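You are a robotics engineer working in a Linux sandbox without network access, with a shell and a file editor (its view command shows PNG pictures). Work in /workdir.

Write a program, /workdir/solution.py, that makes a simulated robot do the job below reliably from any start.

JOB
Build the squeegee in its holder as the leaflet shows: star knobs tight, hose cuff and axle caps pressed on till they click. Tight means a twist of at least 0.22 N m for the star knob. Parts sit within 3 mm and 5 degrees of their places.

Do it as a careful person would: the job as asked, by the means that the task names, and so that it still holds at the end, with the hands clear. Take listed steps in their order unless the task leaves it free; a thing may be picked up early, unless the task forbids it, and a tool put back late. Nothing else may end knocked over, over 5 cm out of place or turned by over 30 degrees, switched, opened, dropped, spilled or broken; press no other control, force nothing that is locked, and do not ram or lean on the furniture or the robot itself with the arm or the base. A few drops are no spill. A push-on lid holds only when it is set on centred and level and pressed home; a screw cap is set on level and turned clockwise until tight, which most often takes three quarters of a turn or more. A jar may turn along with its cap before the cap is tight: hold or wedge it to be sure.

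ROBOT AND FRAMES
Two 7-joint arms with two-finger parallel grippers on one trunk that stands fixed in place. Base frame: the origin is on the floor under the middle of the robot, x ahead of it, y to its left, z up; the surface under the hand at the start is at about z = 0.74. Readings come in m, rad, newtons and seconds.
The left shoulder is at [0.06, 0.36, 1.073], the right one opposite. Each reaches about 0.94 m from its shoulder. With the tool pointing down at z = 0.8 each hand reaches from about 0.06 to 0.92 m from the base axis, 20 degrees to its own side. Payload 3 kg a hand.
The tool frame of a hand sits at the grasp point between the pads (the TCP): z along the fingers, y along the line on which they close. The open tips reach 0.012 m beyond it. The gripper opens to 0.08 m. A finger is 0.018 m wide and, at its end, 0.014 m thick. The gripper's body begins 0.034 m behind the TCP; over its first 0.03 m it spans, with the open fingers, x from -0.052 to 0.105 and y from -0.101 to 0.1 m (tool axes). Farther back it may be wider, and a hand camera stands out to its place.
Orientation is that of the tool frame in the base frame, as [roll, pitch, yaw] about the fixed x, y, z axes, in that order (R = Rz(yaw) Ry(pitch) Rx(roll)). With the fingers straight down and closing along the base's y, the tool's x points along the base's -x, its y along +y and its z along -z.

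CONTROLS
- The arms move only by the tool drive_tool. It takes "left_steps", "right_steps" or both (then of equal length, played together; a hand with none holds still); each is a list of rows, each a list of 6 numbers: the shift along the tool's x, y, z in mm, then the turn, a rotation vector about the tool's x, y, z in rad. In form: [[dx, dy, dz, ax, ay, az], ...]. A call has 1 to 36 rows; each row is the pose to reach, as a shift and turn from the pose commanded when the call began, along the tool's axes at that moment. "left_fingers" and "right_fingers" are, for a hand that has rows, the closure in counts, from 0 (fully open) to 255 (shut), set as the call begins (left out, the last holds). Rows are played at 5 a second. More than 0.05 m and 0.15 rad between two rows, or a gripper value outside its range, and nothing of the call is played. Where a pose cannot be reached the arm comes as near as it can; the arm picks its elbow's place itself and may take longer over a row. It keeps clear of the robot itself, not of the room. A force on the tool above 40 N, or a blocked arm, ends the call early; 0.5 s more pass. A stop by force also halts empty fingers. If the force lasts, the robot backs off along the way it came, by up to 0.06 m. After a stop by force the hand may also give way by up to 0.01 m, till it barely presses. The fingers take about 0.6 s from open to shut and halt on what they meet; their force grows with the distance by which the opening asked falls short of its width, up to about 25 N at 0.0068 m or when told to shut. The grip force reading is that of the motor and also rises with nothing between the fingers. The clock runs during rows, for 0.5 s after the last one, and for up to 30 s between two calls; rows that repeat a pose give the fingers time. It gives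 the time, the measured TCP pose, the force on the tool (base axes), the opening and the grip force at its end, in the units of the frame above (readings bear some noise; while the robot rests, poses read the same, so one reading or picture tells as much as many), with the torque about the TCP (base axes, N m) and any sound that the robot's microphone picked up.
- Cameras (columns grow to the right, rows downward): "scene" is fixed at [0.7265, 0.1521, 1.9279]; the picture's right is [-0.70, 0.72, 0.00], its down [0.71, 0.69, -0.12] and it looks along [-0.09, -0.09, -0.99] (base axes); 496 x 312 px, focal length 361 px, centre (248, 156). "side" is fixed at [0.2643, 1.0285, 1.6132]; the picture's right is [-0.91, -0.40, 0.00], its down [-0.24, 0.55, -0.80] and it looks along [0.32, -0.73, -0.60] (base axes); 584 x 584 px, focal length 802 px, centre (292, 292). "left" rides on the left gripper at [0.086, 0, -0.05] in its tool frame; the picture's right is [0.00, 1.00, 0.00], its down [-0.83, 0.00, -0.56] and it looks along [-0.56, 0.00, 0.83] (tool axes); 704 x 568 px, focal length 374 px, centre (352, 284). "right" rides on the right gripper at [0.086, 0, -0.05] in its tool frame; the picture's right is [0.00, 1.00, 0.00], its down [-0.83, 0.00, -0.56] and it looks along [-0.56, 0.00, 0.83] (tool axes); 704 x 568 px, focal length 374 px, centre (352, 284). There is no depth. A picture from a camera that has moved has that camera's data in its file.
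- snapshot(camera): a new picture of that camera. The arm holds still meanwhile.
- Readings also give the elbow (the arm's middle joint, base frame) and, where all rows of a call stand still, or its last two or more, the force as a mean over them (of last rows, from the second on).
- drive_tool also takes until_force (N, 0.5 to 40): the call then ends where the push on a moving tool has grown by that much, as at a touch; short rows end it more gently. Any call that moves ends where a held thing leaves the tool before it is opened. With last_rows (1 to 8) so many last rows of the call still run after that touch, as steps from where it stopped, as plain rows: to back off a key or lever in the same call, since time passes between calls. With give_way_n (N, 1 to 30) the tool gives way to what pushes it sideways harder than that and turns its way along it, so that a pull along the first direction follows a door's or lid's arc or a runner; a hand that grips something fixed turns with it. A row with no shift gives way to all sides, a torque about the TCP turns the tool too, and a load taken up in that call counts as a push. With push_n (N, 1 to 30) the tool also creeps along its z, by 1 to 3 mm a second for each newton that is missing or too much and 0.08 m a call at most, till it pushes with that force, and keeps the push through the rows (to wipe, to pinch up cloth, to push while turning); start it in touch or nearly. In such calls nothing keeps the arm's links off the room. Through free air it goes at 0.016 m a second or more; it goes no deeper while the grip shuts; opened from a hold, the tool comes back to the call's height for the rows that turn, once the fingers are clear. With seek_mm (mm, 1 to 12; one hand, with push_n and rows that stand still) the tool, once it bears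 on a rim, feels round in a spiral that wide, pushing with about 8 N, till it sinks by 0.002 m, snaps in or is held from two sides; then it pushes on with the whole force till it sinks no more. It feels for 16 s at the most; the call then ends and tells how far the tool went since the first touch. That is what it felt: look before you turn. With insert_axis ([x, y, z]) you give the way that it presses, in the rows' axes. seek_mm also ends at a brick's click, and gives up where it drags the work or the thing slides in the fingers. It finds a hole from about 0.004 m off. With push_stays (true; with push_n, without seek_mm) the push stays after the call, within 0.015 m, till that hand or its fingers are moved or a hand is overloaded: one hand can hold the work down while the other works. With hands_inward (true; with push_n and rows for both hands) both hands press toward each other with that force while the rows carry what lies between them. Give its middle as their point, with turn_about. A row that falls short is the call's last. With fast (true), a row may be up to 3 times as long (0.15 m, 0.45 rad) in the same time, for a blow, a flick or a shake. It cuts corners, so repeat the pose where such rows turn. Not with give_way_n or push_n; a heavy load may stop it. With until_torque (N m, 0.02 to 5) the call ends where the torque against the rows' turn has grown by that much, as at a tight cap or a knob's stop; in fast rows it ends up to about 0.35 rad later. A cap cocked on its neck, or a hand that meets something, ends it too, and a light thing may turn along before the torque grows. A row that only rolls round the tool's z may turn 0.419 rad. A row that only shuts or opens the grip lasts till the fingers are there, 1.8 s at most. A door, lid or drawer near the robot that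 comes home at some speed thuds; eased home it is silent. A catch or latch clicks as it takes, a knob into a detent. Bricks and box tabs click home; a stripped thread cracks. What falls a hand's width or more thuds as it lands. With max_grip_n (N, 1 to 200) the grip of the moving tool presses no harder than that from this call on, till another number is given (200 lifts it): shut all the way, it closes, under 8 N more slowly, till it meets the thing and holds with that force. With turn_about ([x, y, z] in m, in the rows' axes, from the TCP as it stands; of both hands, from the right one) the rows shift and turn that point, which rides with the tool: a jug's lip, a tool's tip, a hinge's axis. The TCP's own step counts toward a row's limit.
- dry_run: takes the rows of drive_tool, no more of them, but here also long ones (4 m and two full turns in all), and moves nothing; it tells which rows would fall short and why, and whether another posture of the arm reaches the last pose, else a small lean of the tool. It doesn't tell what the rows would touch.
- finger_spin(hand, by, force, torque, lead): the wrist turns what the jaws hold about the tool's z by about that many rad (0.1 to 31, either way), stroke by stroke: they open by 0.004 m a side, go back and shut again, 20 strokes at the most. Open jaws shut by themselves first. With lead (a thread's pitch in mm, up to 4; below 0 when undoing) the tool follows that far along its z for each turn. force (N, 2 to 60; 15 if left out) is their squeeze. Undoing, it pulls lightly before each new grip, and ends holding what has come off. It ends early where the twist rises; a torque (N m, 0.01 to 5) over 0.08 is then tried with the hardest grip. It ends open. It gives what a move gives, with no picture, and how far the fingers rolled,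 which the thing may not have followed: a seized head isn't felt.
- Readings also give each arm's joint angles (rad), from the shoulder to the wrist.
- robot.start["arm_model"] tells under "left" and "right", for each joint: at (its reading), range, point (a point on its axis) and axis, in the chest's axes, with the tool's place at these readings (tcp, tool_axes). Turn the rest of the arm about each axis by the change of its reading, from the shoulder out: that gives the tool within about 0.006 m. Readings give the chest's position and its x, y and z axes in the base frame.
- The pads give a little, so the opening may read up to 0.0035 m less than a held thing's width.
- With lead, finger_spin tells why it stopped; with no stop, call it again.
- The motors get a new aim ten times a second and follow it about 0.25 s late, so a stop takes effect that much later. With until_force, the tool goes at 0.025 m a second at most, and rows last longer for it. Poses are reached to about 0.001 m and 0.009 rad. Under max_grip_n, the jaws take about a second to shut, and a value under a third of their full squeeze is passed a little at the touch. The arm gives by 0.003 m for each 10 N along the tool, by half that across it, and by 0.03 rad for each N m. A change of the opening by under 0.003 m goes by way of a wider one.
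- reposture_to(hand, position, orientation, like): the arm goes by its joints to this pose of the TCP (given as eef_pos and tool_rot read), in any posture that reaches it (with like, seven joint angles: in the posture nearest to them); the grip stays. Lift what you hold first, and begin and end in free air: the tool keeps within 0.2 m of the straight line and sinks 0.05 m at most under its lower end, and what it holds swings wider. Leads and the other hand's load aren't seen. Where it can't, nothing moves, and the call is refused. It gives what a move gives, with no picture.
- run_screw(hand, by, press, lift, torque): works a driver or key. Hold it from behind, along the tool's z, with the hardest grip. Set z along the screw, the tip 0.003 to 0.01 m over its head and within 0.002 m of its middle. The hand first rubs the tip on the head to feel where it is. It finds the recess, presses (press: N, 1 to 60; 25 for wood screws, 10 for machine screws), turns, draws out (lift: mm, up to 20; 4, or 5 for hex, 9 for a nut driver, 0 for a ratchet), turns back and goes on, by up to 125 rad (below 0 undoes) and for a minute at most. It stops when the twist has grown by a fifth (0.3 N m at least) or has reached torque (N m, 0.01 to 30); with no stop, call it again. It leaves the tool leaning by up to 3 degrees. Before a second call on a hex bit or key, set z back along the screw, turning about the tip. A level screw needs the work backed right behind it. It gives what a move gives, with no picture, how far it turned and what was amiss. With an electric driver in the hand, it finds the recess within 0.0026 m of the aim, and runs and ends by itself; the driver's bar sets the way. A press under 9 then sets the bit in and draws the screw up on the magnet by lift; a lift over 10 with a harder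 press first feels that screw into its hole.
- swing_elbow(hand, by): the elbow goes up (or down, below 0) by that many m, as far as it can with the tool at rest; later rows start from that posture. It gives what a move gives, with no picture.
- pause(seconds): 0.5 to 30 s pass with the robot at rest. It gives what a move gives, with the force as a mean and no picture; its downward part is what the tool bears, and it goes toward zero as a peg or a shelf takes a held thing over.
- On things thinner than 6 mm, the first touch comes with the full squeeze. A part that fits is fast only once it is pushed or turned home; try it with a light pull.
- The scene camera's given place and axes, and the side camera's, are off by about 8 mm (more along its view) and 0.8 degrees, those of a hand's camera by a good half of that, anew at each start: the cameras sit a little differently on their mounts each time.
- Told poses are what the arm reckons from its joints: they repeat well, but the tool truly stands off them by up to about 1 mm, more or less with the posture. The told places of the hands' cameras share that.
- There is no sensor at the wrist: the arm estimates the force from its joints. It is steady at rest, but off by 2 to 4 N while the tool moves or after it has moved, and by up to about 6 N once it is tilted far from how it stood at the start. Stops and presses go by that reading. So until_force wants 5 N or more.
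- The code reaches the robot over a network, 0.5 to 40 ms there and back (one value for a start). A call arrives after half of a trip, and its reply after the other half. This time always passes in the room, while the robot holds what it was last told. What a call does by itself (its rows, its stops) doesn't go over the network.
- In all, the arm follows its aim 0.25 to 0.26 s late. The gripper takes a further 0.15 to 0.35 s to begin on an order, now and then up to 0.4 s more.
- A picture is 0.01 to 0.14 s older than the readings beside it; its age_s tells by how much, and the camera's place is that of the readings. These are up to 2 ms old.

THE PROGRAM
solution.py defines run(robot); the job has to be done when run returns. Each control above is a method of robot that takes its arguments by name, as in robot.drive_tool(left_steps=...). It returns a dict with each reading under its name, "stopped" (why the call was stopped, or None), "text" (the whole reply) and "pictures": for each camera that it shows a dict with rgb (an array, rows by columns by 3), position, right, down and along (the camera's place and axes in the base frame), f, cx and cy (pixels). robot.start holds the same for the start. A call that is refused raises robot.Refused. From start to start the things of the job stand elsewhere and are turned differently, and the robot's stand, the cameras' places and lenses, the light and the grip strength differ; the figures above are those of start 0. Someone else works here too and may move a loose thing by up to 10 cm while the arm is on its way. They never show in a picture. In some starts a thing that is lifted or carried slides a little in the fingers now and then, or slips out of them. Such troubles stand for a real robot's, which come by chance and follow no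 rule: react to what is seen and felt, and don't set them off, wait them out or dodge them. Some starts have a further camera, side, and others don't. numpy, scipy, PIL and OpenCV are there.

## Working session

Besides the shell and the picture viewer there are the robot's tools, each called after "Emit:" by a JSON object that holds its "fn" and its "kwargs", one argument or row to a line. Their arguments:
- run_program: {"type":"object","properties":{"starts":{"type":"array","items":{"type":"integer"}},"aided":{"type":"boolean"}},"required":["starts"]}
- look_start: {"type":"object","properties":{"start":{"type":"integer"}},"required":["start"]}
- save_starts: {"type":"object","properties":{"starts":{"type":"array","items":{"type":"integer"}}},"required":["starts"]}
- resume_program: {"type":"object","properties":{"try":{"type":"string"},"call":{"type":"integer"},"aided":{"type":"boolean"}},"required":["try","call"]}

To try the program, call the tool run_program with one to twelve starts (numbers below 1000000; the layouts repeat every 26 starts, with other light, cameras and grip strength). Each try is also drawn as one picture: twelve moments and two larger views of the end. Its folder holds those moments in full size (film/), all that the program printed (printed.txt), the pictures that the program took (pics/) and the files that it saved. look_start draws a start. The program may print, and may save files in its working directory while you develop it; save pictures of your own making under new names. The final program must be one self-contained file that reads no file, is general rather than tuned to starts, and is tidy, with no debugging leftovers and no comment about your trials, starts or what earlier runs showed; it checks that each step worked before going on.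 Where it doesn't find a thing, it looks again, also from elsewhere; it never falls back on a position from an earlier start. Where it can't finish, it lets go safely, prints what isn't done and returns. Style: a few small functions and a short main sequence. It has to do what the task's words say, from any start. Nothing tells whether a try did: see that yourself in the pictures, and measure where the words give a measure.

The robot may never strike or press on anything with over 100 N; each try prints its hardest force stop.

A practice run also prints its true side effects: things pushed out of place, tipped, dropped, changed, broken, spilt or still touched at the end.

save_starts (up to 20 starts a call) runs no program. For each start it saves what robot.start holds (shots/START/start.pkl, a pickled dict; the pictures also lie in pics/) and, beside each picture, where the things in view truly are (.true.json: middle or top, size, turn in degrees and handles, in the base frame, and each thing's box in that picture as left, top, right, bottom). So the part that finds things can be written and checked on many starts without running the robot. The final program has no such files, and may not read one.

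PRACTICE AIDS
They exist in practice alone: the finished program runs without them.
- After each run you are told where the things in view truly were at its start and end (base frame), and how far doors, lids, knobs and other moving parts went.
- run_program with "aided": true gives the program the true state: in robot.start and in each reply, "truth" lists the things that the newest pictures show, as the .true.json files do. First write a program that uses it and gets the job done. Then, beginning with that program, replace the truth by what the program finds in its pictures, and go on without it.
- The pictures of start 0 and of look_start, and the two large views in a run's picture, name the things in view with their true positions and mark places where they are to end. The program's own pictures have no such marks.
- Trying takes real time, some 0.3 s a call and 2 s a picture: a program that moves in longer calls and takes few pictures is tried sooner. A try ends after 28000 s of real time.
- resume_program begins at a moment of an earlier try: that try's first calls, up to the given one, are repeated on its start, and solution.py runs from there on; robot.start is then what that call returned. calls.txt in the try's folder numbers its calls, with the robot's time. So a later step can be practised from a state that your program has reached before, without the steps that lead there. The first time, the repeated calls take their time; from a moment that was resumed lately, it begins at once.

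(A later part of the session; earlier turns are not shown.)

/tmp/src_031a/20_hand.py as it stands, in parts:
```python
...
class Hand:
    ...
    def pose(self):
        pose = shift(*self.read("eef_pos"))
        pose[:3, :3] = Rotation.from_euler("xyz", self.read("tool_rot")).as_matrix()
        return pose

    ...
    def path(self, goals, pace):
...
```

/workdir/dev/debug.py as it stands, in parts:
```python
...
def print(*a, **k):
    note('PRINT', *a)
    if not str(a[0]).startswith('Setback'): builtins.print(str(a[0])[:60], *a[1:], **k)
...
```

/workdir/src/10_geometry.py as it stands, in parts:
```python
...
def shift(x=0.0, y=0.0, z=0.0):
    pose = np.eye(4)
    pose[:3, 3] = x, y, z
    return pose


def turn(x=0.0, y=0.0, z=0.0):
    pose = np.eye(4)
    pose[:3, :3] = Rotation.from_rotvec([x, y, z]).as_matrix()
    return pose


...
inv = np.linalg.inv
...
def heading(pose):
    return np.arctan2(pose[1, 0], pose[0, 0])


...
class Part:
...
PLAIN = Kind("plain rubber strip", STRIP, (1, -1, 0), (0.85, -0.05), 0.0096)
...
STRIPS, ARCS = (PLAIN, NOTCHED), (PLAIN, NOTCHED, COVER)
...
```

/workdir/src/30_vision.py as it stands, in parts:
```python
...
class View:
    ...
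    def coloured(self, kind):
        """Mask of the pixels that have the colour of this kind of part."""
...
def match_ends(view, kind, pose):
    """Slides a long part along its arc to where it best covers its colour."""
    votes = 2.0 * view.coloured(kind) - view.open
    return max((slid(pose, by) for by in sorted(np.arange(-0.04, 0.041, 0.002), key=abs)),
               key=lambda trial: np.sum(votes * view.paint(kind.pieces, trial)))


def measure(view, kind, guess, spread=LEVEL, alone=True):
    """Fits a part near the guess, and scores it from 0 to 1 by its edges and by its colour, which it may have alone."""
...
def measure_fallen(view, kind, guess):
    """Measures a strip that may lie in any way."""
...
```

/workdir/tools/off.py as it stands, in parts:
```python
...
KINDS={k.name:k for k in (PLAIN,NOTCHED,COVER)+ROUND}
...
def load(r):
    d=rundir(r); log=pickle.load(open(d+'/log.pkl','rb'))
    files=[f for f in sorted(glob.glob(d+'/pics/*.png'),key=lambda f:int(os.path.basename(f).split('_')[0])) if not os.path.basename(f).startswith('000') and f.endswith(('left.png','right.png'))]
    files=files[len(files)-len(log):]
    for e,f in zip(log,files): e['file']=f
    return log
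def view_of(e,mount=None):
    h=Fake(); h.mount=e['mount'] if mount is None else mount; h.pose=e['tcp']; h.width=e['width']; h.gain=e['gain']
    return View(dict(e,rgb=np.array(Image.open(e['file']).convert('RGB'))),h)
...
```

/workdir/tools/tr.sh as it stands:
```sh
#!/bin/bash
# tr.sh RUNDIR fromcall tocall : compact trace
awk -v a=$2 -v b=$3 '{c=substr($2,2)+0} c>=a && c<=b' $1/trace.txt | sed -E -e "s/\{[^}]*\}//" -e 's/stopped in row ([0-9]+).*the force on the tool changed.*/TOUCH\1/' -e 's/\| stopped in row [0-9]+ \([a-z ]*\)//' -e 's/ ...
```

```bash
cd /workdir; grep -l "left the\|leaves the\|slipped\|has left" runs/*/trace.txt | while read f; do echo "$(dirname $f | xargs basename) $(grep -m3 "left the\|leaves the\|slipped\|has left" $f | sed -E 's/^\[([0-9]+) (c[0-9]+)[^]]*\] ([lr] [a-z_>]+).* p (\[[^]]*\]).*/\1 \2 \3 \4/' | tr '\n' ';')"; done | cut -c1-220
```

```text
010_start13 117 c56 l fit_strip>feel [0.8784, 0.0994, 0.827];
019_start12 165 c77 l travel>go [0.7054, 0.0501, 0.8955];[165 c77 v23 300] PRINT Setback: the left hand was stopped: stopped in row 7 (left hand): the held thing left the tool; the commanded pose is now the measured one.
019_start2 159 c74 l travel>go [0.7772, 0.0475, 0.9074];[159 c74 v22 295] PRINT Setback: the left hand was stopped: stopped in row 11 (left hand): the held thing left the tool; the commanded pose is now the measured one.
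020_start25 159 c75 l travel>go [0.6701, -0.0007, 0.8997];[159 c75 v22 240] PRINT Setback: the left hand was stopped: stopped in row 7 (left hand): the held thing left the tool; the commanded pose is now the measured one
021_start1 186 c80 r travel>go [0.6623, -0.0531, 0.9002];[186 c80 v24 323] PRINT Setback: the right hand was stopped: stopped in row 7 (right hand): the held thing left the tool; the commanded pose is now the measured on
021_start10 188 c81 l travel>go [0.6689, 0.0471, 0.9061];[188 c81 v25 312] PRINT Setback: the left hand was stopped: stopped in row 7 (left hand): the held thing left the tool; the commanded pose is now the measured one.
021_start11 669 c337 l travel>go [0.8213, 0.3783, 0.8993];[669 c337 v68 1064] PRINT Setback: the left hand was stopped: stopped in row 8 (left hand): the held thing left the tool; the commanded pose is now the measured o
021_start13 787 c425 r travel>go [0.8121, -0.1468, 0.8978];[787 c425 v81 1321] PRINT Setback: the right hand was stopped: stopped in row 11 (right hand): the held thing left the tool; the commanded pose is now the measur
021_start16 932 c444 l travel>go [0.7102, 0.348, 0.7619];[932 c444 v104 1326] PRINT Setback: the left hand was stopped: stopped in row 2 (left hand): the held thing left the tool; the commanded pose is now the measured o
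021_start18 912 c440 l travel>go [0.8367, 0.2843, 0.8782];[912 c440 v101 1502] PRINT Setback: the left hand was stopped: stopped in row 8 (left hand): the held thing left the tool; the commanded pose is now the measured 
021_start2 670 c345 l travel>go [0.6887, 0.0466, 0.9005];[670 c345 v71 1124] PRINT Setback: the left hand was stopped: stopped in row 9 (left hand): the held thing left the tool; the commanded pose is now the measured on
021_start21 1041 c472 l put_back>feel [0.8043, 0.0514, 0.868];
023_start29 352 c164 r carry>go [0.7985, -0.1095, 0.8864];[352 c164 v37 456] PRINT Setback: the right hand was stopped: stopped in row 15 (right hand): the held thing left the tool; the commanded pose is now the measured
024_start37 1386 c667 r carry>go [0.6564, -0.2162, 0.79];[1386 c667 v117 1838] PRINT Setback: the right hand was stopped: stopped in row 7 (right hand): the held thing left the tool; the commanded pose is now the measure
024_start38 146 c59 l travel>go [0.6807, 0.1395, 0.9056];[146 c59 v18 229] PRINT Setback: the left hand was stopped: stopped in row 8 (left hand): the held thing left the tool; the commanded pose is now the measured one.
024_start39 1044 c532 l carry>go [0.8744, 0.2625, 0.8496];[1044 c532 v98 1296] PRINT Setback: the left hand was stopped: stopped in row 13 (left hand): the held thing left the tool; the commanded pose is now the measured
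024_start40 2206 c1000 l carry>go [0.6838, 0.3142, 0.7955];[2206 c1000 v205 2519] PRINT Setback: the left hand was stopped: stopped in row 7 (left hand): the held thing left the tool; the commanded pose is now the measur
024_start58 109 c42 r travel>go [0.6471, -0.1203, 0.906];[109 c42 v15 177] PRINT Setback: the right hand was stopped: stopped in row 8 (right hand): the held thing left the tool; the commanded pose is now the measured on
025_start10 254 c136 r drop_test>go [0.6337, -0.1651, 0.7995];[254 c136 v34 402] PRINT Setback the right hand was stopped: stopped in row 7 (right hand): the held thing left the tool; the commanded pose is now the measur
025_start25 258 c115 l move_body>go [0.805, 0.0024, 0.8418];[258 c115 v24 466] PRINT Setback: the left hand was stopped: stopped in row 5 (left hand): the held thing left the tool; the commanded pose is now the measured 
025_start8 352 c161 r carry>go [0.7521, -0.0484, 0.8673];[352 c161 v38 574] PRINT Setback: the right hand was stopped: stopped in row 9 (right hand): the held thing left the tool; the commanded pose is now the measured o
026_start10 111 c47 l move_body>go [0.8036, 0.0482, 0.858];[111 c47 v17 200] PRINT Setback: the left hand was stopped: stopped in row 4 (left hand): the held thing left the tool; the commanded pose is now the measured on
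026_start54 1270 c541 r carry>go [0.8026, -0.1757, 0.8605];[1270 c541 v54 3163] PRINT Setback: the right hand was stopped: stopped in row 11 (right hand): the held thing left the tool; the commanded pose is now the measu
026_start69 248 c102 l carry>go [0.754, 0.149, 0.8639];[248 c102 v29 393] PRINT Setback: the left hand was stopped: stopped in row 10 (left hand): the held thing left the tool; the commanded pose is now the measured one.
028_start100 1562 c694 r carry>go [0.7199, -0.1323, 0.7926];[1562 c694 v104 3547] PRINT Setback: the right hand was stopped: stopped in row 7 (right hand): the held thing left the tool; the commanded pose is now the meas
028_start102 1485 c651 l carry>go [0.8043, 0.151, 0.8723];[1485 c651 v92 3512] PRINT Setback: the left hand was stopped: stopped in row 23 (left hand): the held thing left the tool; the commanded pose is now the measured
028_start80 1461 c636 l carry>go [0.7112, 0.1706, 0.7986];[1461 c636 v98 3346] PRINT Setback: the left hand was stopped: stopped in row 21 (left hand): the held thing left the tool; the commanded pose is now the measured
028_start94 1534 c694 l carry>go [0.7176, 0.0936, 0.7879];[1534 c694 v104 3467] PRINT Setback: the left hand was stopped: stopped in row 17 (left hand): the held thing left the tool; the commanded pose is now the measure
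029_start106 2911 c1248 r carry>go [0.6873, -0.2465, 0.788];[2911 c1248 v241 6041] PRINT Setback: the right hand was stopped: stopped in row 8 (right hand): the held thing left the tool; the commanded pose is now the mea
029_start108 2078 c945 r carry>go [0.7053, -0.0447, 0.7909];[2078 c945 v172 4851] PRINT Setback: the right hand was stopped: stopped in row 16 (right hand): the held thing left the tool; the commanded pose is now the mea
030_start109 118 c47 l travel>go [0.6961, 0.2458, 0.8693];[118 c47 v18 231] PRINT Setback: the left hand was stopped: stopped in row 11 (left hand): the held thing left the tool; the commanded pose is now the measured on
030_start110 264 c121 l carry>go [0.7603, 0.0104, 0.8592];[264 c121 v33 432] PRINT Setback: the left hand was stopped: stopped in row 20 (left hand): the held thing left the tool; the commanded pose is now the measured o
030_start112 1695 c744 r carry>go [0.8187, -0.2986, 0.8519];[1695 c744 v108 4815] PRINT Setback: the right hand was stopped: stopped in row 24 (right hand): the held thing left the tool; the commanded pose is now the mea
030_start114 150 c60 l travel>go [0.7252, 0.148, 0.8691];[150 c60 v19 256] PRINT Setback: the left hand was stopped: stopped in row 11 (left hand): the held thing left the tool; the commanded pose is now the measured one
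031_start129 544 c226 l travel>go [0.6822, 0.1082, 0.9068];[544 c226 v51 1160] PRINT Setback: the left hand was stopped: stopped in row 9 (left hand): the held thing left the tool; the commanded pose is now the measured 
```

```bash
cd /workdir; for s in 109 119 114; do echo == $s; n=$(grep -n -m1 FALLEN runs/031_start$s/trace.txt | sed -E 's/.* c([0-9]+) v.*/\1/'); W=210 tools/tr.sh runs/031_start$s $n $((n+24)) | grep -v "fit body"; done
```

```text
== 109
c60 v22 FALLEN plain rubber strip 0.72 [0.65  0.146 0.815] z [ 0.03 -0.01  1.  ] x [ 1.    0.03 -0.03]
c60 v22 LIFT 0.72 [0.6504 0.1464 0.8154] [ 0.03 -0.01  1.  ] -0.3 ('left' [8.4 100.0 47.5] 0.0296)
c61 v22 l travel>go 18 w>0.0800  p [0.6491 0.2453 0.9197] miss [-0.1 -0.0 0.2 -1.9 0.3 0.5] F [-1.5 1.5 -0.6] w 0.0797 0.0 
c62 v23 LIFT 0.66 [0.6513 0.1512 0.8145] [0.01 0.   1.  ] -0.3 ('left' [8.4 100.0 47.5] 0.0296)
c63 v23 l close_on>go 5 w>0.0296  p [0.6466 0.251 0.8675] miss [-0.7 -0.3 0.4 -1.8 -1.1 2.3] F [-0.4 1.2 -0.8] w 0.0297 0.1 
c64 v23 l close_on>feel 9   p [0.6471 0.2517 0.8375] miss [0.0 0.5 0.4 -1.8 -1.1 2.3] F [-1.1 1.0 -1.8] w 0.0297 0.1 
c65 v23 l take>grip 1 w>0.0000  p [0.647 0.2518 0.8375] miss [-0.1 0.6 0.4 0.2 -1.4 2.3] F [-0.8 1.2 -1.5] w 0.0089 21.1 
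c66 v23 l carry>go 9   p [0.6233 0.2519 0.8078] miss [-0.0 0.1 0.2 -1.4 3.9 0.9] F [0.0 -0.6 -0.3] w 0.0089 20.8 
c67 v23 l stand_up>feel 8   p [0.6236 0.2519 0.8013] miss [0.3 0.1 13.7 -1.4 3.9 -1.1] F [0.8 0.5 -0.1] w 0.0089 21.2 TOUCH4
c68 v23 l stand_up>feel 6   p [0.6235 0.252 0.8012] miss [0.2 0.2 13.6 1.0 -5.9 -1.1] F [0.6 0.7 0.9] w 0.0089 20.7 TOUCH3
c69 v23 l let_go>grip 1 w>0.0169  p [0.6231 0.2517 0.8012] miss [-0.4 -0.3 0.0 -0.0 -0.0 0.0] F [-1.0 -0.8 1.2] w 0.0167 0.0 
c70 v23 l let_go>go 4   p [0.6228 0.2514 0.8511] miss [-0.7 -0.6 -0.1 0.3 2.0 0.0] F [-1.2 0.8 -0.3] w 0.017 0.1 
c71 v23 l travel>go 18 w>0.0800  p [0.6168 0.1517 1.0006] miss [0.3 0.1 0.1 3.3 4.0 3.4] F [0.1 0.5 -1.0] w 0.0799 0.0 
c73 v24 l travel>go 8 w>0.0800  p [0.6712 0.2712 1.0608] miss [0.1 -0.3 0.3 3.3 4.0 3.4] F [-0.1 -0.4 -0.3] w 0.0799 0.1 
c75 v25 l travel>go 10 w>0.0800  p [0.5914 0.0513 1.0607] miss [0.8 -0.4 0.2 3.3 4.0 3.4] F [-0.7 0.8 -2.5] w 0.0799 0.1 
c76 v26 PRINT Setback: the plain rubber strip was not found.
c77 v26 l travel>go 7 w>0.0800  p [0.6213 0.171 1.0202] miss [-0.0 -0.6 -0.3 3.3 4.0 3.4] F [-2.1 1.5 0.6] w 0.0799 0.0 
c79 v28 FALLEN plain rubber strip 0.79 [0.593 0.152 0.754] z [-0.99  0.12  0.07] x [ 0.07 -0.01  1.  ]
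c79 v28 LIFT 0.79 [0.5931 0.152  0.7544] [-0.99  0.12  0.07] 2.32 ('right' [19.1 -120.3 24.5] np.float64(0.069))
c80 v28 l travel>go 12   p [0.679 0.5108 0.9997] miss [-0.9 0.6 -0.3 -0.2 3.4 3.7] F [-0.3 1.0 1.4] w 0.0799 0.0 
c81 v28 r travel>go 18 w>0.0800  p [0.5826 0.028 0.8433] miss [-1.2 0.1 0.1 2.2 1.8 3.4] F [-1.3 0.5 -0.5] w 0.0799 0.0 
c82 v29 LIFT 0.83 [0.5929 0.1538 0.7548] [-0.99  0.12  0.07] 2.32 ('right' [19.1 -120.3 24.5] np.float64(0.069))
c83 v29 r close_on>go 5 w>0.0690  p [0.5813 0.0327 0.7938] miss [0.5 0.1 -0.0 -0.8 1.0 -4.5] F [-0.5 0.1 1.2] w 0.0691 0.1 
c84 v29 r close_on>feel 9   p [0.5797 0.0341 0.7638] miss [0.8 -0.2 -0.1 -0.8 1.0 -4.5] F [-0.7 2.8 1.6] w 0.0691 0.0 
== 119
c61 v22 FALLEN plain rubber strip 0.74 [ 0.659 -0.052  0.814] z [0.   0.01 1.  ] x [ 1. -0. -0.]
c61 v22 LIFT 0.74 [ 0.6587 -0.0519  0.8137] [0.   0.01 1.  ] -0.3 ('left' [8.4 100.0 47.5] 0.0296)
c62 v22 r travel>go 14   p [0.681 -0.5095 0.9992] miss [0.9 0.4 -0.8 0.2 3.4 2.3] F [1.2 2.5 -1.6] w 0.08 0.1 
c63 v22 l travel>go 15 w>0.0800  p [0.6575 0.0482 0.9168] miss [0.0 -0.8 0.9 -1.3 3.4 6.0] F [-0.9 2.6 1.9] w 0.08 0.1 
c64 v23 LIFT 0.68 [ 0.6589 -0.0511  0.8145] [0.02 0.   1.  ] -0.3 ('left' [8.4 100.0 47.5] 0.0296)
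c65 v23 l close_on>go 5 w>0.0296  p [0.6586 0.049 0.8669] miss [-0.2 -0.1 -0.3 -2.6 -0.8 -1.7] F [-1.7 1.2 2.0] w 0.0295 0.0 
c66 v23 l close_on>feel 9   p [0.6582 0.0492 0.8373] miss [0.0 0.2 0.1 -2.6 -0.8 -1.7] F [-2.0 0.3 2.1] w 0.0295 0.0 
c67 v23 l take>grip 1 w>0.0000  p [0.6581 0.0492 0.8373] miss [-0.1 0.2 0.1 -2.6 -0.8 -1.7] F [-1.6 0.5 1.5] w 0.009 27.6 
c68 v23 l carry>go 8   p [0.6439 0.0512 0.8081] miss [0.3 0.2 0.4 0.3 1.6 -3.4] F [-1.0 0.4 0.0] w 0.009 28.1 
c69 v23 l stand_up>feel 8   p [0.6438 0.0515 0.8021] miss [0.2 0.5 14.4 0.3 1.6 -3.4] F [-2.4 0.8 0.9] w 0.009 28.0 TOUCH4
c70 v23 l stand_up>feel 6   p [0.644 0.0516 0.8021] miss [0.4 0.6 14.4 0.3 1.6 -3.4] F [-2.9 -0.1 0.7] w 0.009 27.9 TOUCH3
c71 v23 l let_go>grip 1 w>0.0170  p [0.6436 0.0504 0.8022] miss [-0.4 -1.2 0.1 0.0 0.0 -0.0] F [-0.7 -0.5 1.0] w 0.017 0.2 
c72 v23 l let_go>go 4   p [0.6437 0.0504 0.8516] miss [-0.3 -1.2 -0.5 -0.0 -0.0 2.0] F [-1.6 0.7 0.3] w 0.017 0.0 
c73 v23 l travel>go 16   p [0.6792 0.5107 0.9994] miss [-0.9 0.6 -0.6 -3.1 -5.4 1.3] F [-0.7 1.3 -0.5] w 0.017 0.0 
c74 v23 r travel>go 15 w>0.0800  p [0.6175 -0.0515 1.001] miss [0.8 -0.6 -0.1 3.3 2.0 -1.6] F [2.0 2.4 -0.9] w 0.08 0.0 
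c76 v24 r travel>go 8 w>0.0800  p [0.6714 -0.1709 1.0615] miss [0.1 -0.1 0.4 1.5 2.0 -2.4] F [1.1 0.4 -1.0] w 0.08 0.1 
c78 v25 r travel>go 10 w>0.0800  p [0.5917 0.0489 1.0613] miss [0.7 -0.1 0.2 3.3 -0.0 -3.6] F [2.5 0.7 -2.5] w 0.08 0.2 
c79 v26 PRINT Setback: the plain rubber strip was not found.
c80 v26 r travel>go 7 w>0.0800  p [0.6215 -0.0713 1.0213] miss [-0.1 -0.4 0.2 3.3 2.0 -1.6] F [2.1 2.1 -1.3] w 0.08 0.1 
c82 v28 FALLEN plain rubber strip 0.73 [ 0.614 -0.048  0.755] z [-1.    0.05  0.07] x [ 0.06 -0.02  1.  ]
c82 v28 LIFT 0.73 [ 0.6143 -0.0484  0.7545] [-1.    0.05  0.07] inf None
c82 v28 PRINT Setback: the hands can't get at the plain rubber strip.
c83 v28 r travel>go 5 w>0.0800  p [0.6216 -0.0713 1.0213] miss [0.0 -0.4 0.2 3.3 2.0 -1.6] F [1.9 1.8 -1.2] w 0.08 0.0 
== 114
c57 v20 FALLEN plain rubber strip 0.89 [0.642 0.052 0.757] z [-0.98  0.    0.22] x [0.22 0.02 0.98]
c57 v20 LIFT 0.89 [0.6422 0.0515 0.7569] [-0.98  0.    0.22] 1.92 ('right' [15.1 -120.1 24.5] np.float64(0.069))
c58 v20 l travel>go 14   p [0.6787 0.5102 1.0007] miss [-1.3 0.4 0.7 -2.5 -2.7 -1.3] F [-0.2 -1.3 2.6] w 0.08 0.1 
c59 v20 r travel>go 16 w>0.0800  p [0.6607 -0.071 0.8416] miss [0.1 0.1 -0.4 -2.2 0.9 3.6] F [0.3 0.0 -0.6] w 0.08 0.0 
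c60 v21 LIFT 0.68 [0.6428 0.0556 0.7528] [-0.98  0.    0.22] 2.47 ('right' [24.6 -159.2 24.5] np.float64(0.069))
c61 v21 r close_on>go 7 w>0.0690  p [0.6513 -0.0958 0.796] miss [-0.5 -0.4 -0.1 -1.4 1.4 -2.1] F [-0.5 -0.7 -0.3] w 0.0691 0.1 
c62 v21 r close_on>feel 9   p [0.6451 -0.1039 0.7673] miss [-0.4 -0.3 -0.6 -2.5 2.3 -2.4] F [1.1 0.8 0.0] w 0.0691 0.0 
c63 v21 r take>grip 1 w>0.0000  p [0.6451 -0.1038 0.7677] miss [-0.4 -0.2 -0.2 -2.6 4.2 -2.9] F [1.9 0.8 -0.1] w 0.0487 31.3 
c64 v21 r carry>go 16   p [0.5786 -0.1366 0.9097] miss [-0.0 0.6 -0.6 -4.4 0.6 3.8] F [-1.5 -0.8 0.4] w 0.0487 31.1 
c65 v21 l travel>go 13 w>0.0800  p [0.6569 0.124 0.9698] miss [1.5 -0.3 -1.9 3.1 2.2 5.6] F [-2.0 -1.0 4.0] w 0.08 0.1 
c67 v22 l close_on>go 5 w>0.0350  p [0.6862 0.0961 0.9414] miss [0.4 -0.0 0.4 0.5 2.0 -6.9] F [-3.0 -0.1 2.2] w 0.0351 0.1 
c68 v22 l close_on>feel 9   p [0.7037 0.0837 0.9205] miss [0.2 -0.5 0.5 0.5 2.0 -6.9] F [-2.3 0.4 2.9] w 0.0351 0.0 
c69 v22 l take>grip 1 w>0.0000  p [0.7039 0.084 0.9203] miss [0.4 -0.2 0.3 0.5 2.0 -4.9] F [-1.8 0.1 3.5] w 0.0088 28.2 
c70 v22 r hand_over>grip 1 w>0.0800  p [0.5786 -0.1374 0.9099] miss [-0.0 -0.2 -0.4 -2.6 -0.2 2.8] F [0.4 1.2 -0.8] w 0.0798 0.0 
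c71 v22 r hand_over>go 4   p [0.6353 -0.1506 0.9642] miss [-0.4 -0.2 -0.7 -2.6 -0.2 2.8] F [-2.9 0.1 0.4] w 0.0798 0.0 
c72 v22 r travel>go 23   p [0.6795 -0.5101 1.0002] miss [-0.5 0.1 0.2 -2.0 3.5 -0.1] F [0.5 2.4 -0.1] w 0.0798 0.1 
c73 v22 l carry>go 20   p [0.5893 0.1512 0.811] miss [1.3 1.1 4.0 -8.9 -6.3 -2.0] F [-2.4 4.0 10.6] w 0.0088 28.1 
c74 v22 l stand_up>feel 10   p [0.5895 0.1517 0.8109] miss [1.5 1.6 23.9 -6.7 -5.6 0.0] F [-1.6 1.5 3.9] w 0.0088 28.6 TOUCH2
c75 v22 l stand_up>feel 9   p [0.5887 0.1504 0.8113] miss [0.7 0.3 24.3 0.2 -6.9 1.0] F [-2.7 3.3 5.1] w 0.0088 28.9 TOUCH2
c76 v22 l let_go>grip 1 w>0.0168  p [0.5884 0.1501 0.8103] miss [-0.3 -0.3 -1.0 1.8 10.0 -8.0] F [-1.8 2.4 2.3] w 0.017 0.3 
c77 v22 l let_go>go 4   p [0.5884 0.1495 0.8612] miss [-0.3 -0.9 -0.1 1.8 10.0 -8.0] F [-0.4 -0.5 1.8] w 0.0168 0.1 
c78 v22 l travel>go 18 w>0.0800  p [0.6166 0.0496 0.9994] miss [0.6 -0.7 -0.3 1.5 5.0 -2.4] F [-1.1 -0.1 2.7] w 0.0798 0.0 
c80 v23 l travel>go 8 w>0.0800  p [0.672 0.1689 1.0584] miss [1.4 -1.2 -1.3 -0.4 7.0 -5.2] F [-1.9 -1.2 3.4] w 0.0798 0.0 
```

```bash
cd /workdir; cat > /tmp/cmp2.py <<'E'
import sys,re; sys.path.insert(0,'/workdir/tools')
from off import *
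HEAD=shift(0.01,0,0.0445)
def levelled(pose):
    head=pose@HEAD
    return shift(*head[:3,3])@turn(z=heading(head))@inv(HEAD)
def sv(e,kind):
    view=view_of(e)
    other = cv2.morphologyEx(view.coloured(STRIPS[kind is PLAIN]), cv2.MORPH_OPEN, np.ones((3, 3)))
    view.open[cv2.dilate(other, np.ones((9, 9))) > 0] = 0
    return view
for s in ('124','129','113','110','122','133','118','109','119','104'):
    log=load('runs/031_start'+s); seen=set(); far=None
    for i,e in enumerate(log):
        if e['tag']!='look_at_strip': continue
        fs=[f for f in e['fits'] if 'strip' in f[0]]
        if not fs: continue
        ms=[f for f in fs]
        close=log[i-1]['tag']!='look_at_bench'
        # measured results are every third entry
        ms=fs[2::3] if len(fs)%3==0 else fs[-1:]
        f=max(ms,key=lambda f:f[3]); kind=KINDS[f[0]]
        if not close:
            p=Part(kind,f[2],f[3])
            if p.tilt>0.35 or p.score<0.6: far=None; continue
            key=(f[0],tuple(np.round(p.pose[:3,3]/0.015)))
            v=sv(e,kind)
            u=measure(v,kind,levelled(p.pose),(0.01,0.01,0.01,0,0,0.05)); far=(p,u)
            if key not in seen: print(s,i,f[0][:5],'far  free %.2f tilt %.2f'%(p.score,p.tilt),np.round((p.pose@HEAD)[:3,3],4),'level %.2f'%u.score,np.round((u.pose@HEAD)[:3,3],4))
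            seen.add(key)
        elif far:
            v=sv(e,kind); a=measure_fallen(v,kind,far[0].pose); b=measure_fallen(v,kind,far[1].pose); c=measure(v,kind,match_ends(v,kind,measure(v,kind,far[1].pose,(0.01,0.01,0.005,0,0,0.05)).pose),(0.01,0.01,0.005,0,0,0.05))
            print(s,i,'     close',*['| %.2f t%.2f %s'%(q.score,q.tilt,np.round((q.pose@HEAD)[:3,3],4)) for q in (a,b,c)])
E
python3 /tmp/cmp2.py
```

```text
124 19 plain far  free 0.73 tilt 0.28 [0.6248 0.0178 0.7849] level 0.52 [0.6242 0.0147 0.7805]
124 20      close | 0.11 t0.44 [0.6153 0.0322 0.7719] | 0.76 t0.02 [0.6225 0.0163 0.7824] | 0.75 t0.00 [0.6204 0.0168 0.7797]
124 23      close | 0.17 t0.35 [0.617  0.0249 0.7705] | 0.22 t0.33 [0.6202 0.0214 0.7771] | 0.70 t0.00 [0.6219 0.0155 0.7801]
124 26      close | 0.13 t0.40 [0.6147 0.0339 0.7706] | 0.32 t0.17 [0.6139 0.036  0.7684] | 0.72 t0.00 [0.6205 0.0172 0.7795]
124 29      close | 0.10 t0.40 [0.6151 0.0283 0.7698] | 0.27 t0.20 [0.6196 0.0216 0.7766] | 0.68 t0.00 [0.6214 0.0158 0.7806]
124 33 notch far  free 0.73 tilt 0.20 [0.6547 0.0455 0.79  ] level 0.46 [0.6536 0.0448 0.7818]
124 34      close | 0.44 t0.25 [0.6525 0.0458 0.7806] | 0.64 t0.03 [0.6542 0.0498 0.7824] | 0.43 t0.00 [0.6536 0.0503 0.7831]
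124 36 notch far  free 0.69 tilt 0.04 [0.654  0.0454 0.7845] level 0.39 [0.6534 0.0451 0.7806]
124 38 notch far  free 0.60 tilt 0.13 [0.6597 0.0344 0.797 ] level 0.37 [0.6562 0.0381 0.7906]
124 45      close | 0.24 t0.30 [0.6519 0.0458 0.7819] | 0.62 t0.03 [0.6543 0.0493 0.7823] | 0.45 t0.00 [0.6541 0.0504 0.7841]
124 48      close | 0.32 t0.28 [0.6527 0.0484 0.782 ] | 0.46 t0.04 [0.6531 0.0492 0.7783] | 0.42 t0.00 [0.6533 0.0501 0.782 ]
129 32 plain far  free 0.70 tilt 0.02 [0.7276 0.0086 0.7934] level 0.00 [0.7248 0.0086 0.7932]
129 33      close | 0.00 t0.02 [ 0.733  -0.0698  0.7941] | 0.00 t0.00 [ 0.7301 -0.0699  0.7932] | 0.00 t0.00 [ 0.7262 -0.0307  0.7932]
129 48 notch far  free 0.72 tilt 0.23 [0.6485 0.0521 0.789 ] level 0.44 [0.6479 0.0506 0.7839]
129 49      close | 0.32 t0.27 [0.6441 0.0436 0.7754] | 0.57 t0.02 [0.6477 0.0494 0.7826] | 0.63 t0.00 [0.6478 0.0499 0.7835]
113 20 plain far  free 0.72 tilt 0.02 [0.7397 0.0498 0.7944] level 0.00 [0.7397 0.0498 0.7944]
113 21      close | 0.00 t0.01 [ 0.7431 -0.0304  0.7966] | 0.00 t0.04 [ 0.7504 -0.0315  0.7958] | 0.00 t0.00 [0.7401 0.0105 0.7944]
113 30 notch far  free 0.72 tilt 0.01 [0.7769 0.0493 0.7941] level 0.61 [0.7773 0.049  0.793 ]
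110 20 plain far  free 0.81 tilt 0.20 [ 0.7195 -0.0306  0.7919] level 0.00 [ 0.7186 -0.0249  0.7895]
110 21      close | 0.00 t0.36 [ 0.7468 -0.1055  0.7846] | 0.00 t0.16 [ 0.6956 -0.099   0.8062] | 0.00 t0.00 [ 0.7193 -0.0633  0.7894]
122 20 plain far  free 0.82 tilt 0.18 [0.7963 0.052  0.8357] level 0.04 [0.7941 0.0466 0.8434]
122 22 notch far  free 0.69 tilt 0.21 [0.6529 0.0645 0.7879] level 0.00 [0.6529 0.0645 0.7879]
122 24 notch far  free 0.80 tilt 0.02 [0.6529 0.0621 0.7849] level 0.00 [0.6529 0.0621 0.7849]
122 28 notch far  free 0.72 tilt 0.22 [0.6464 0.1369 0.7887] level 0.00 [0.6464 0.1369 0.7887]
122 29      close | 0.00 t0.22 [0.6523 0.0565 0.7887] | 0.00 t0.04 [0.6574 0.057  0.7887] | 0.00 t0.00 [0.6479 0.0977 0.7887]
122 33 notch far  free 0.77 tilt 0.02 [0.6463 0.1363 0.7847] level 0.00 [0.6463 0.1363 0.7847]
133 37 plain far  free 0.73 tilt 0.12 [0.6736 0.0997 0.786 ] level 0.68 [0.6736 0.0983 0.7848]
133 39 notch far  free 0.71 tilt 0.05 [0.6553 0.0993 0.7851] level 0.57 [0.6549 0.0991 0.7827]
133 43 notch far  free 0.73 tilt 0.19 [0.6556 0.103  0.7871] level 0.40 [0.6548 0.1007 0.78  ]
133 50      close | 0.46 t0.20 [0.6728 0.097  0.7848] | 0.63 t0.01 [0.6733 0.0983 0.784 ] | 0.58 t0.00 [0.6732 0.0984 0.7844]
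133 52 plain far  free 0.72 tilt 0.03 [0.6738 0.1007 0.7846] level 0.70 [0.6737 0.0986 0.7839]
133 57      close | 0.30 t0.23 [0.674  0.0984 0.7925] | 0.57 t0.01 [0.6735 0.0984 0.7846] | 0.62 t0.00 [0.6733 0.0984 0.7846]
133 60      close | 0.27 t0.26 [0.675  0.0993 0.7971] | 0.63 t0.01 [0.6731 0.0984 0.7837] | 0.49 t0.00 [0.6732 0.0985 0.7845]
118 22 notch far  free 0.67 tilt 0.22 [0.6528 0.064  0.7896] level 0.00 [0.6528 0.064  0.7896]
118 24 notch far  free 0.73 tilt 0.04 [0.6525 0.0657 0.7845] level 0.00 [0.6525 0.0657 0.7845]
109 20 plain far  free 0.63 tilt 0.07 [0.6499 0.1464 0.8309] level 0.00 [0.6499 0.1464 0.8309]
109 22 plain far  free 0.72 tilt 0.03 [0.651  0.1462 0.8354] level 0.00 [0.651  0.1462 0.8354]
109 23      close | 0.00 t0.16 [0.6724 0.0827 0.8111] | 0.00 t0.02 [0.6615 0.0728 0.8345] | 0.00 t0.00 [0.6554 0.1067 0.8354]
119 22 plain far  free 0.74 tilt 0.01 [ 0.6587 -0.0517  0.8337] level 0.00 [ 0.6587 -0.0517  0.8337]
119 23      close | 0.00 t0.01 [ 0.6629 -0.1189  0.8349] | 0.00 t0.00 [ 0.6623 -0.1184  0.8337] | 0.00 t0.00 [ 0.6599 -0.091   0.8337]
119 30 notch far  free 0.68 tilt 0.24 [ 0.6563 -0.0533  0.7885] level 0.00 [ 0.6563 -0.0533  0.7885]
119 32 notch far  free 0.72 tilt 0.02 [ 0.6559 -0.0518  0.7846] level 0.00 [ 0.6563 -0.0541  0.7859]
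119 37 notch far  free 0.66 tilt 0.24 [ 0.7911 -0.0566  0.8056] level 0.35 [ 0.7933 -0.0505  0.7962]
119 41 notch far  free 0.73 tilt 0.19 [ 0.7945 -0.0493  0.7965] level 0.35 [ 0.7939 -0.0499  0.7953]
119 42      close | 0.34 t0.01 [ 0.7909 -0.0374  0.7912] | 0.35 t0.03 [ 0.7908 -0.0415  0.7905] | 0.33 t0.00 [ 0.7916 -0.0403  0.7934]
119 48      close | 0.48 t0.04 [ 0.7921 -0.04    0.7888] | 0.41 t0.03 [ 0.7914 -0.039   0.783 ] | 0.37 t0.00 [ 0.7924 -0.0428  0.7929]
119 50 notch far  free 0.70 tilt 0.24 [ 0.7917 -0.0465  0.8032] level 0.33 [ 0.7938 -0.0514  0.7943]
119 52 notch far  free 0.60 tilt 0.02 [ 0.7932 -0.0514  0.7943] level 0.54 [ 0.7931 -0.0518  0.7924]
119 55      close | 0.52 t0.08 [ 0.7927 -0.0554  0.7926] | 0.35 t0.05 [ 0.7904 -0.0755  0.7741] | 0.36 t0.00 [ 0.7929 -0.0523  0.7963]
119 60      close | 0.56 t0.14 [ 0.7934 -0.0494  0.7977] | 0.46 t0.13 [ 0.7932 -0.0501  0.7961] | 0.41 t0.00 [ 0.7934 -0.0496  0.7937]
104 28 plain far  free 0.79 tilt 0.03 [ 0.6155 -0.1012  0.7848] level 0.00 [ 0.6155 -0.1012  0.7848]
104 37 notch far  free 0.64 tilt 0.02 [ 0.7146 -0.0535  0.7926] level 0.55 [ 0.7152 -0.0536  0.7901]
104 39 notch far  free 0.65 tilt 0.01 [ 0.7202 -0.0563  0.79  ] level 0.65 [ 0.72   -0.0561  0.7893]
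104 41 notch far  free 0.68 tilt 0.05 [ 0.7158 -0.0533  0.785 ] level 0.68 [ 0.7159 -0.0535  0.7868]
104 50 notch far  free 0.66 tilt 0.05 [ 0.7151 -0.0443  0.7891] level 0.61 [ 0.7153 -0.0451  0.7901]
104 51      close | 0.50 t0.12 [ 0.7172 -0.0537  0.7738] | 0.48 t0.12 [ 0.7174 -0.0538  0.7726] | 0.30 t0.00 [ 0.7153 -0.0551  0.7926]
```

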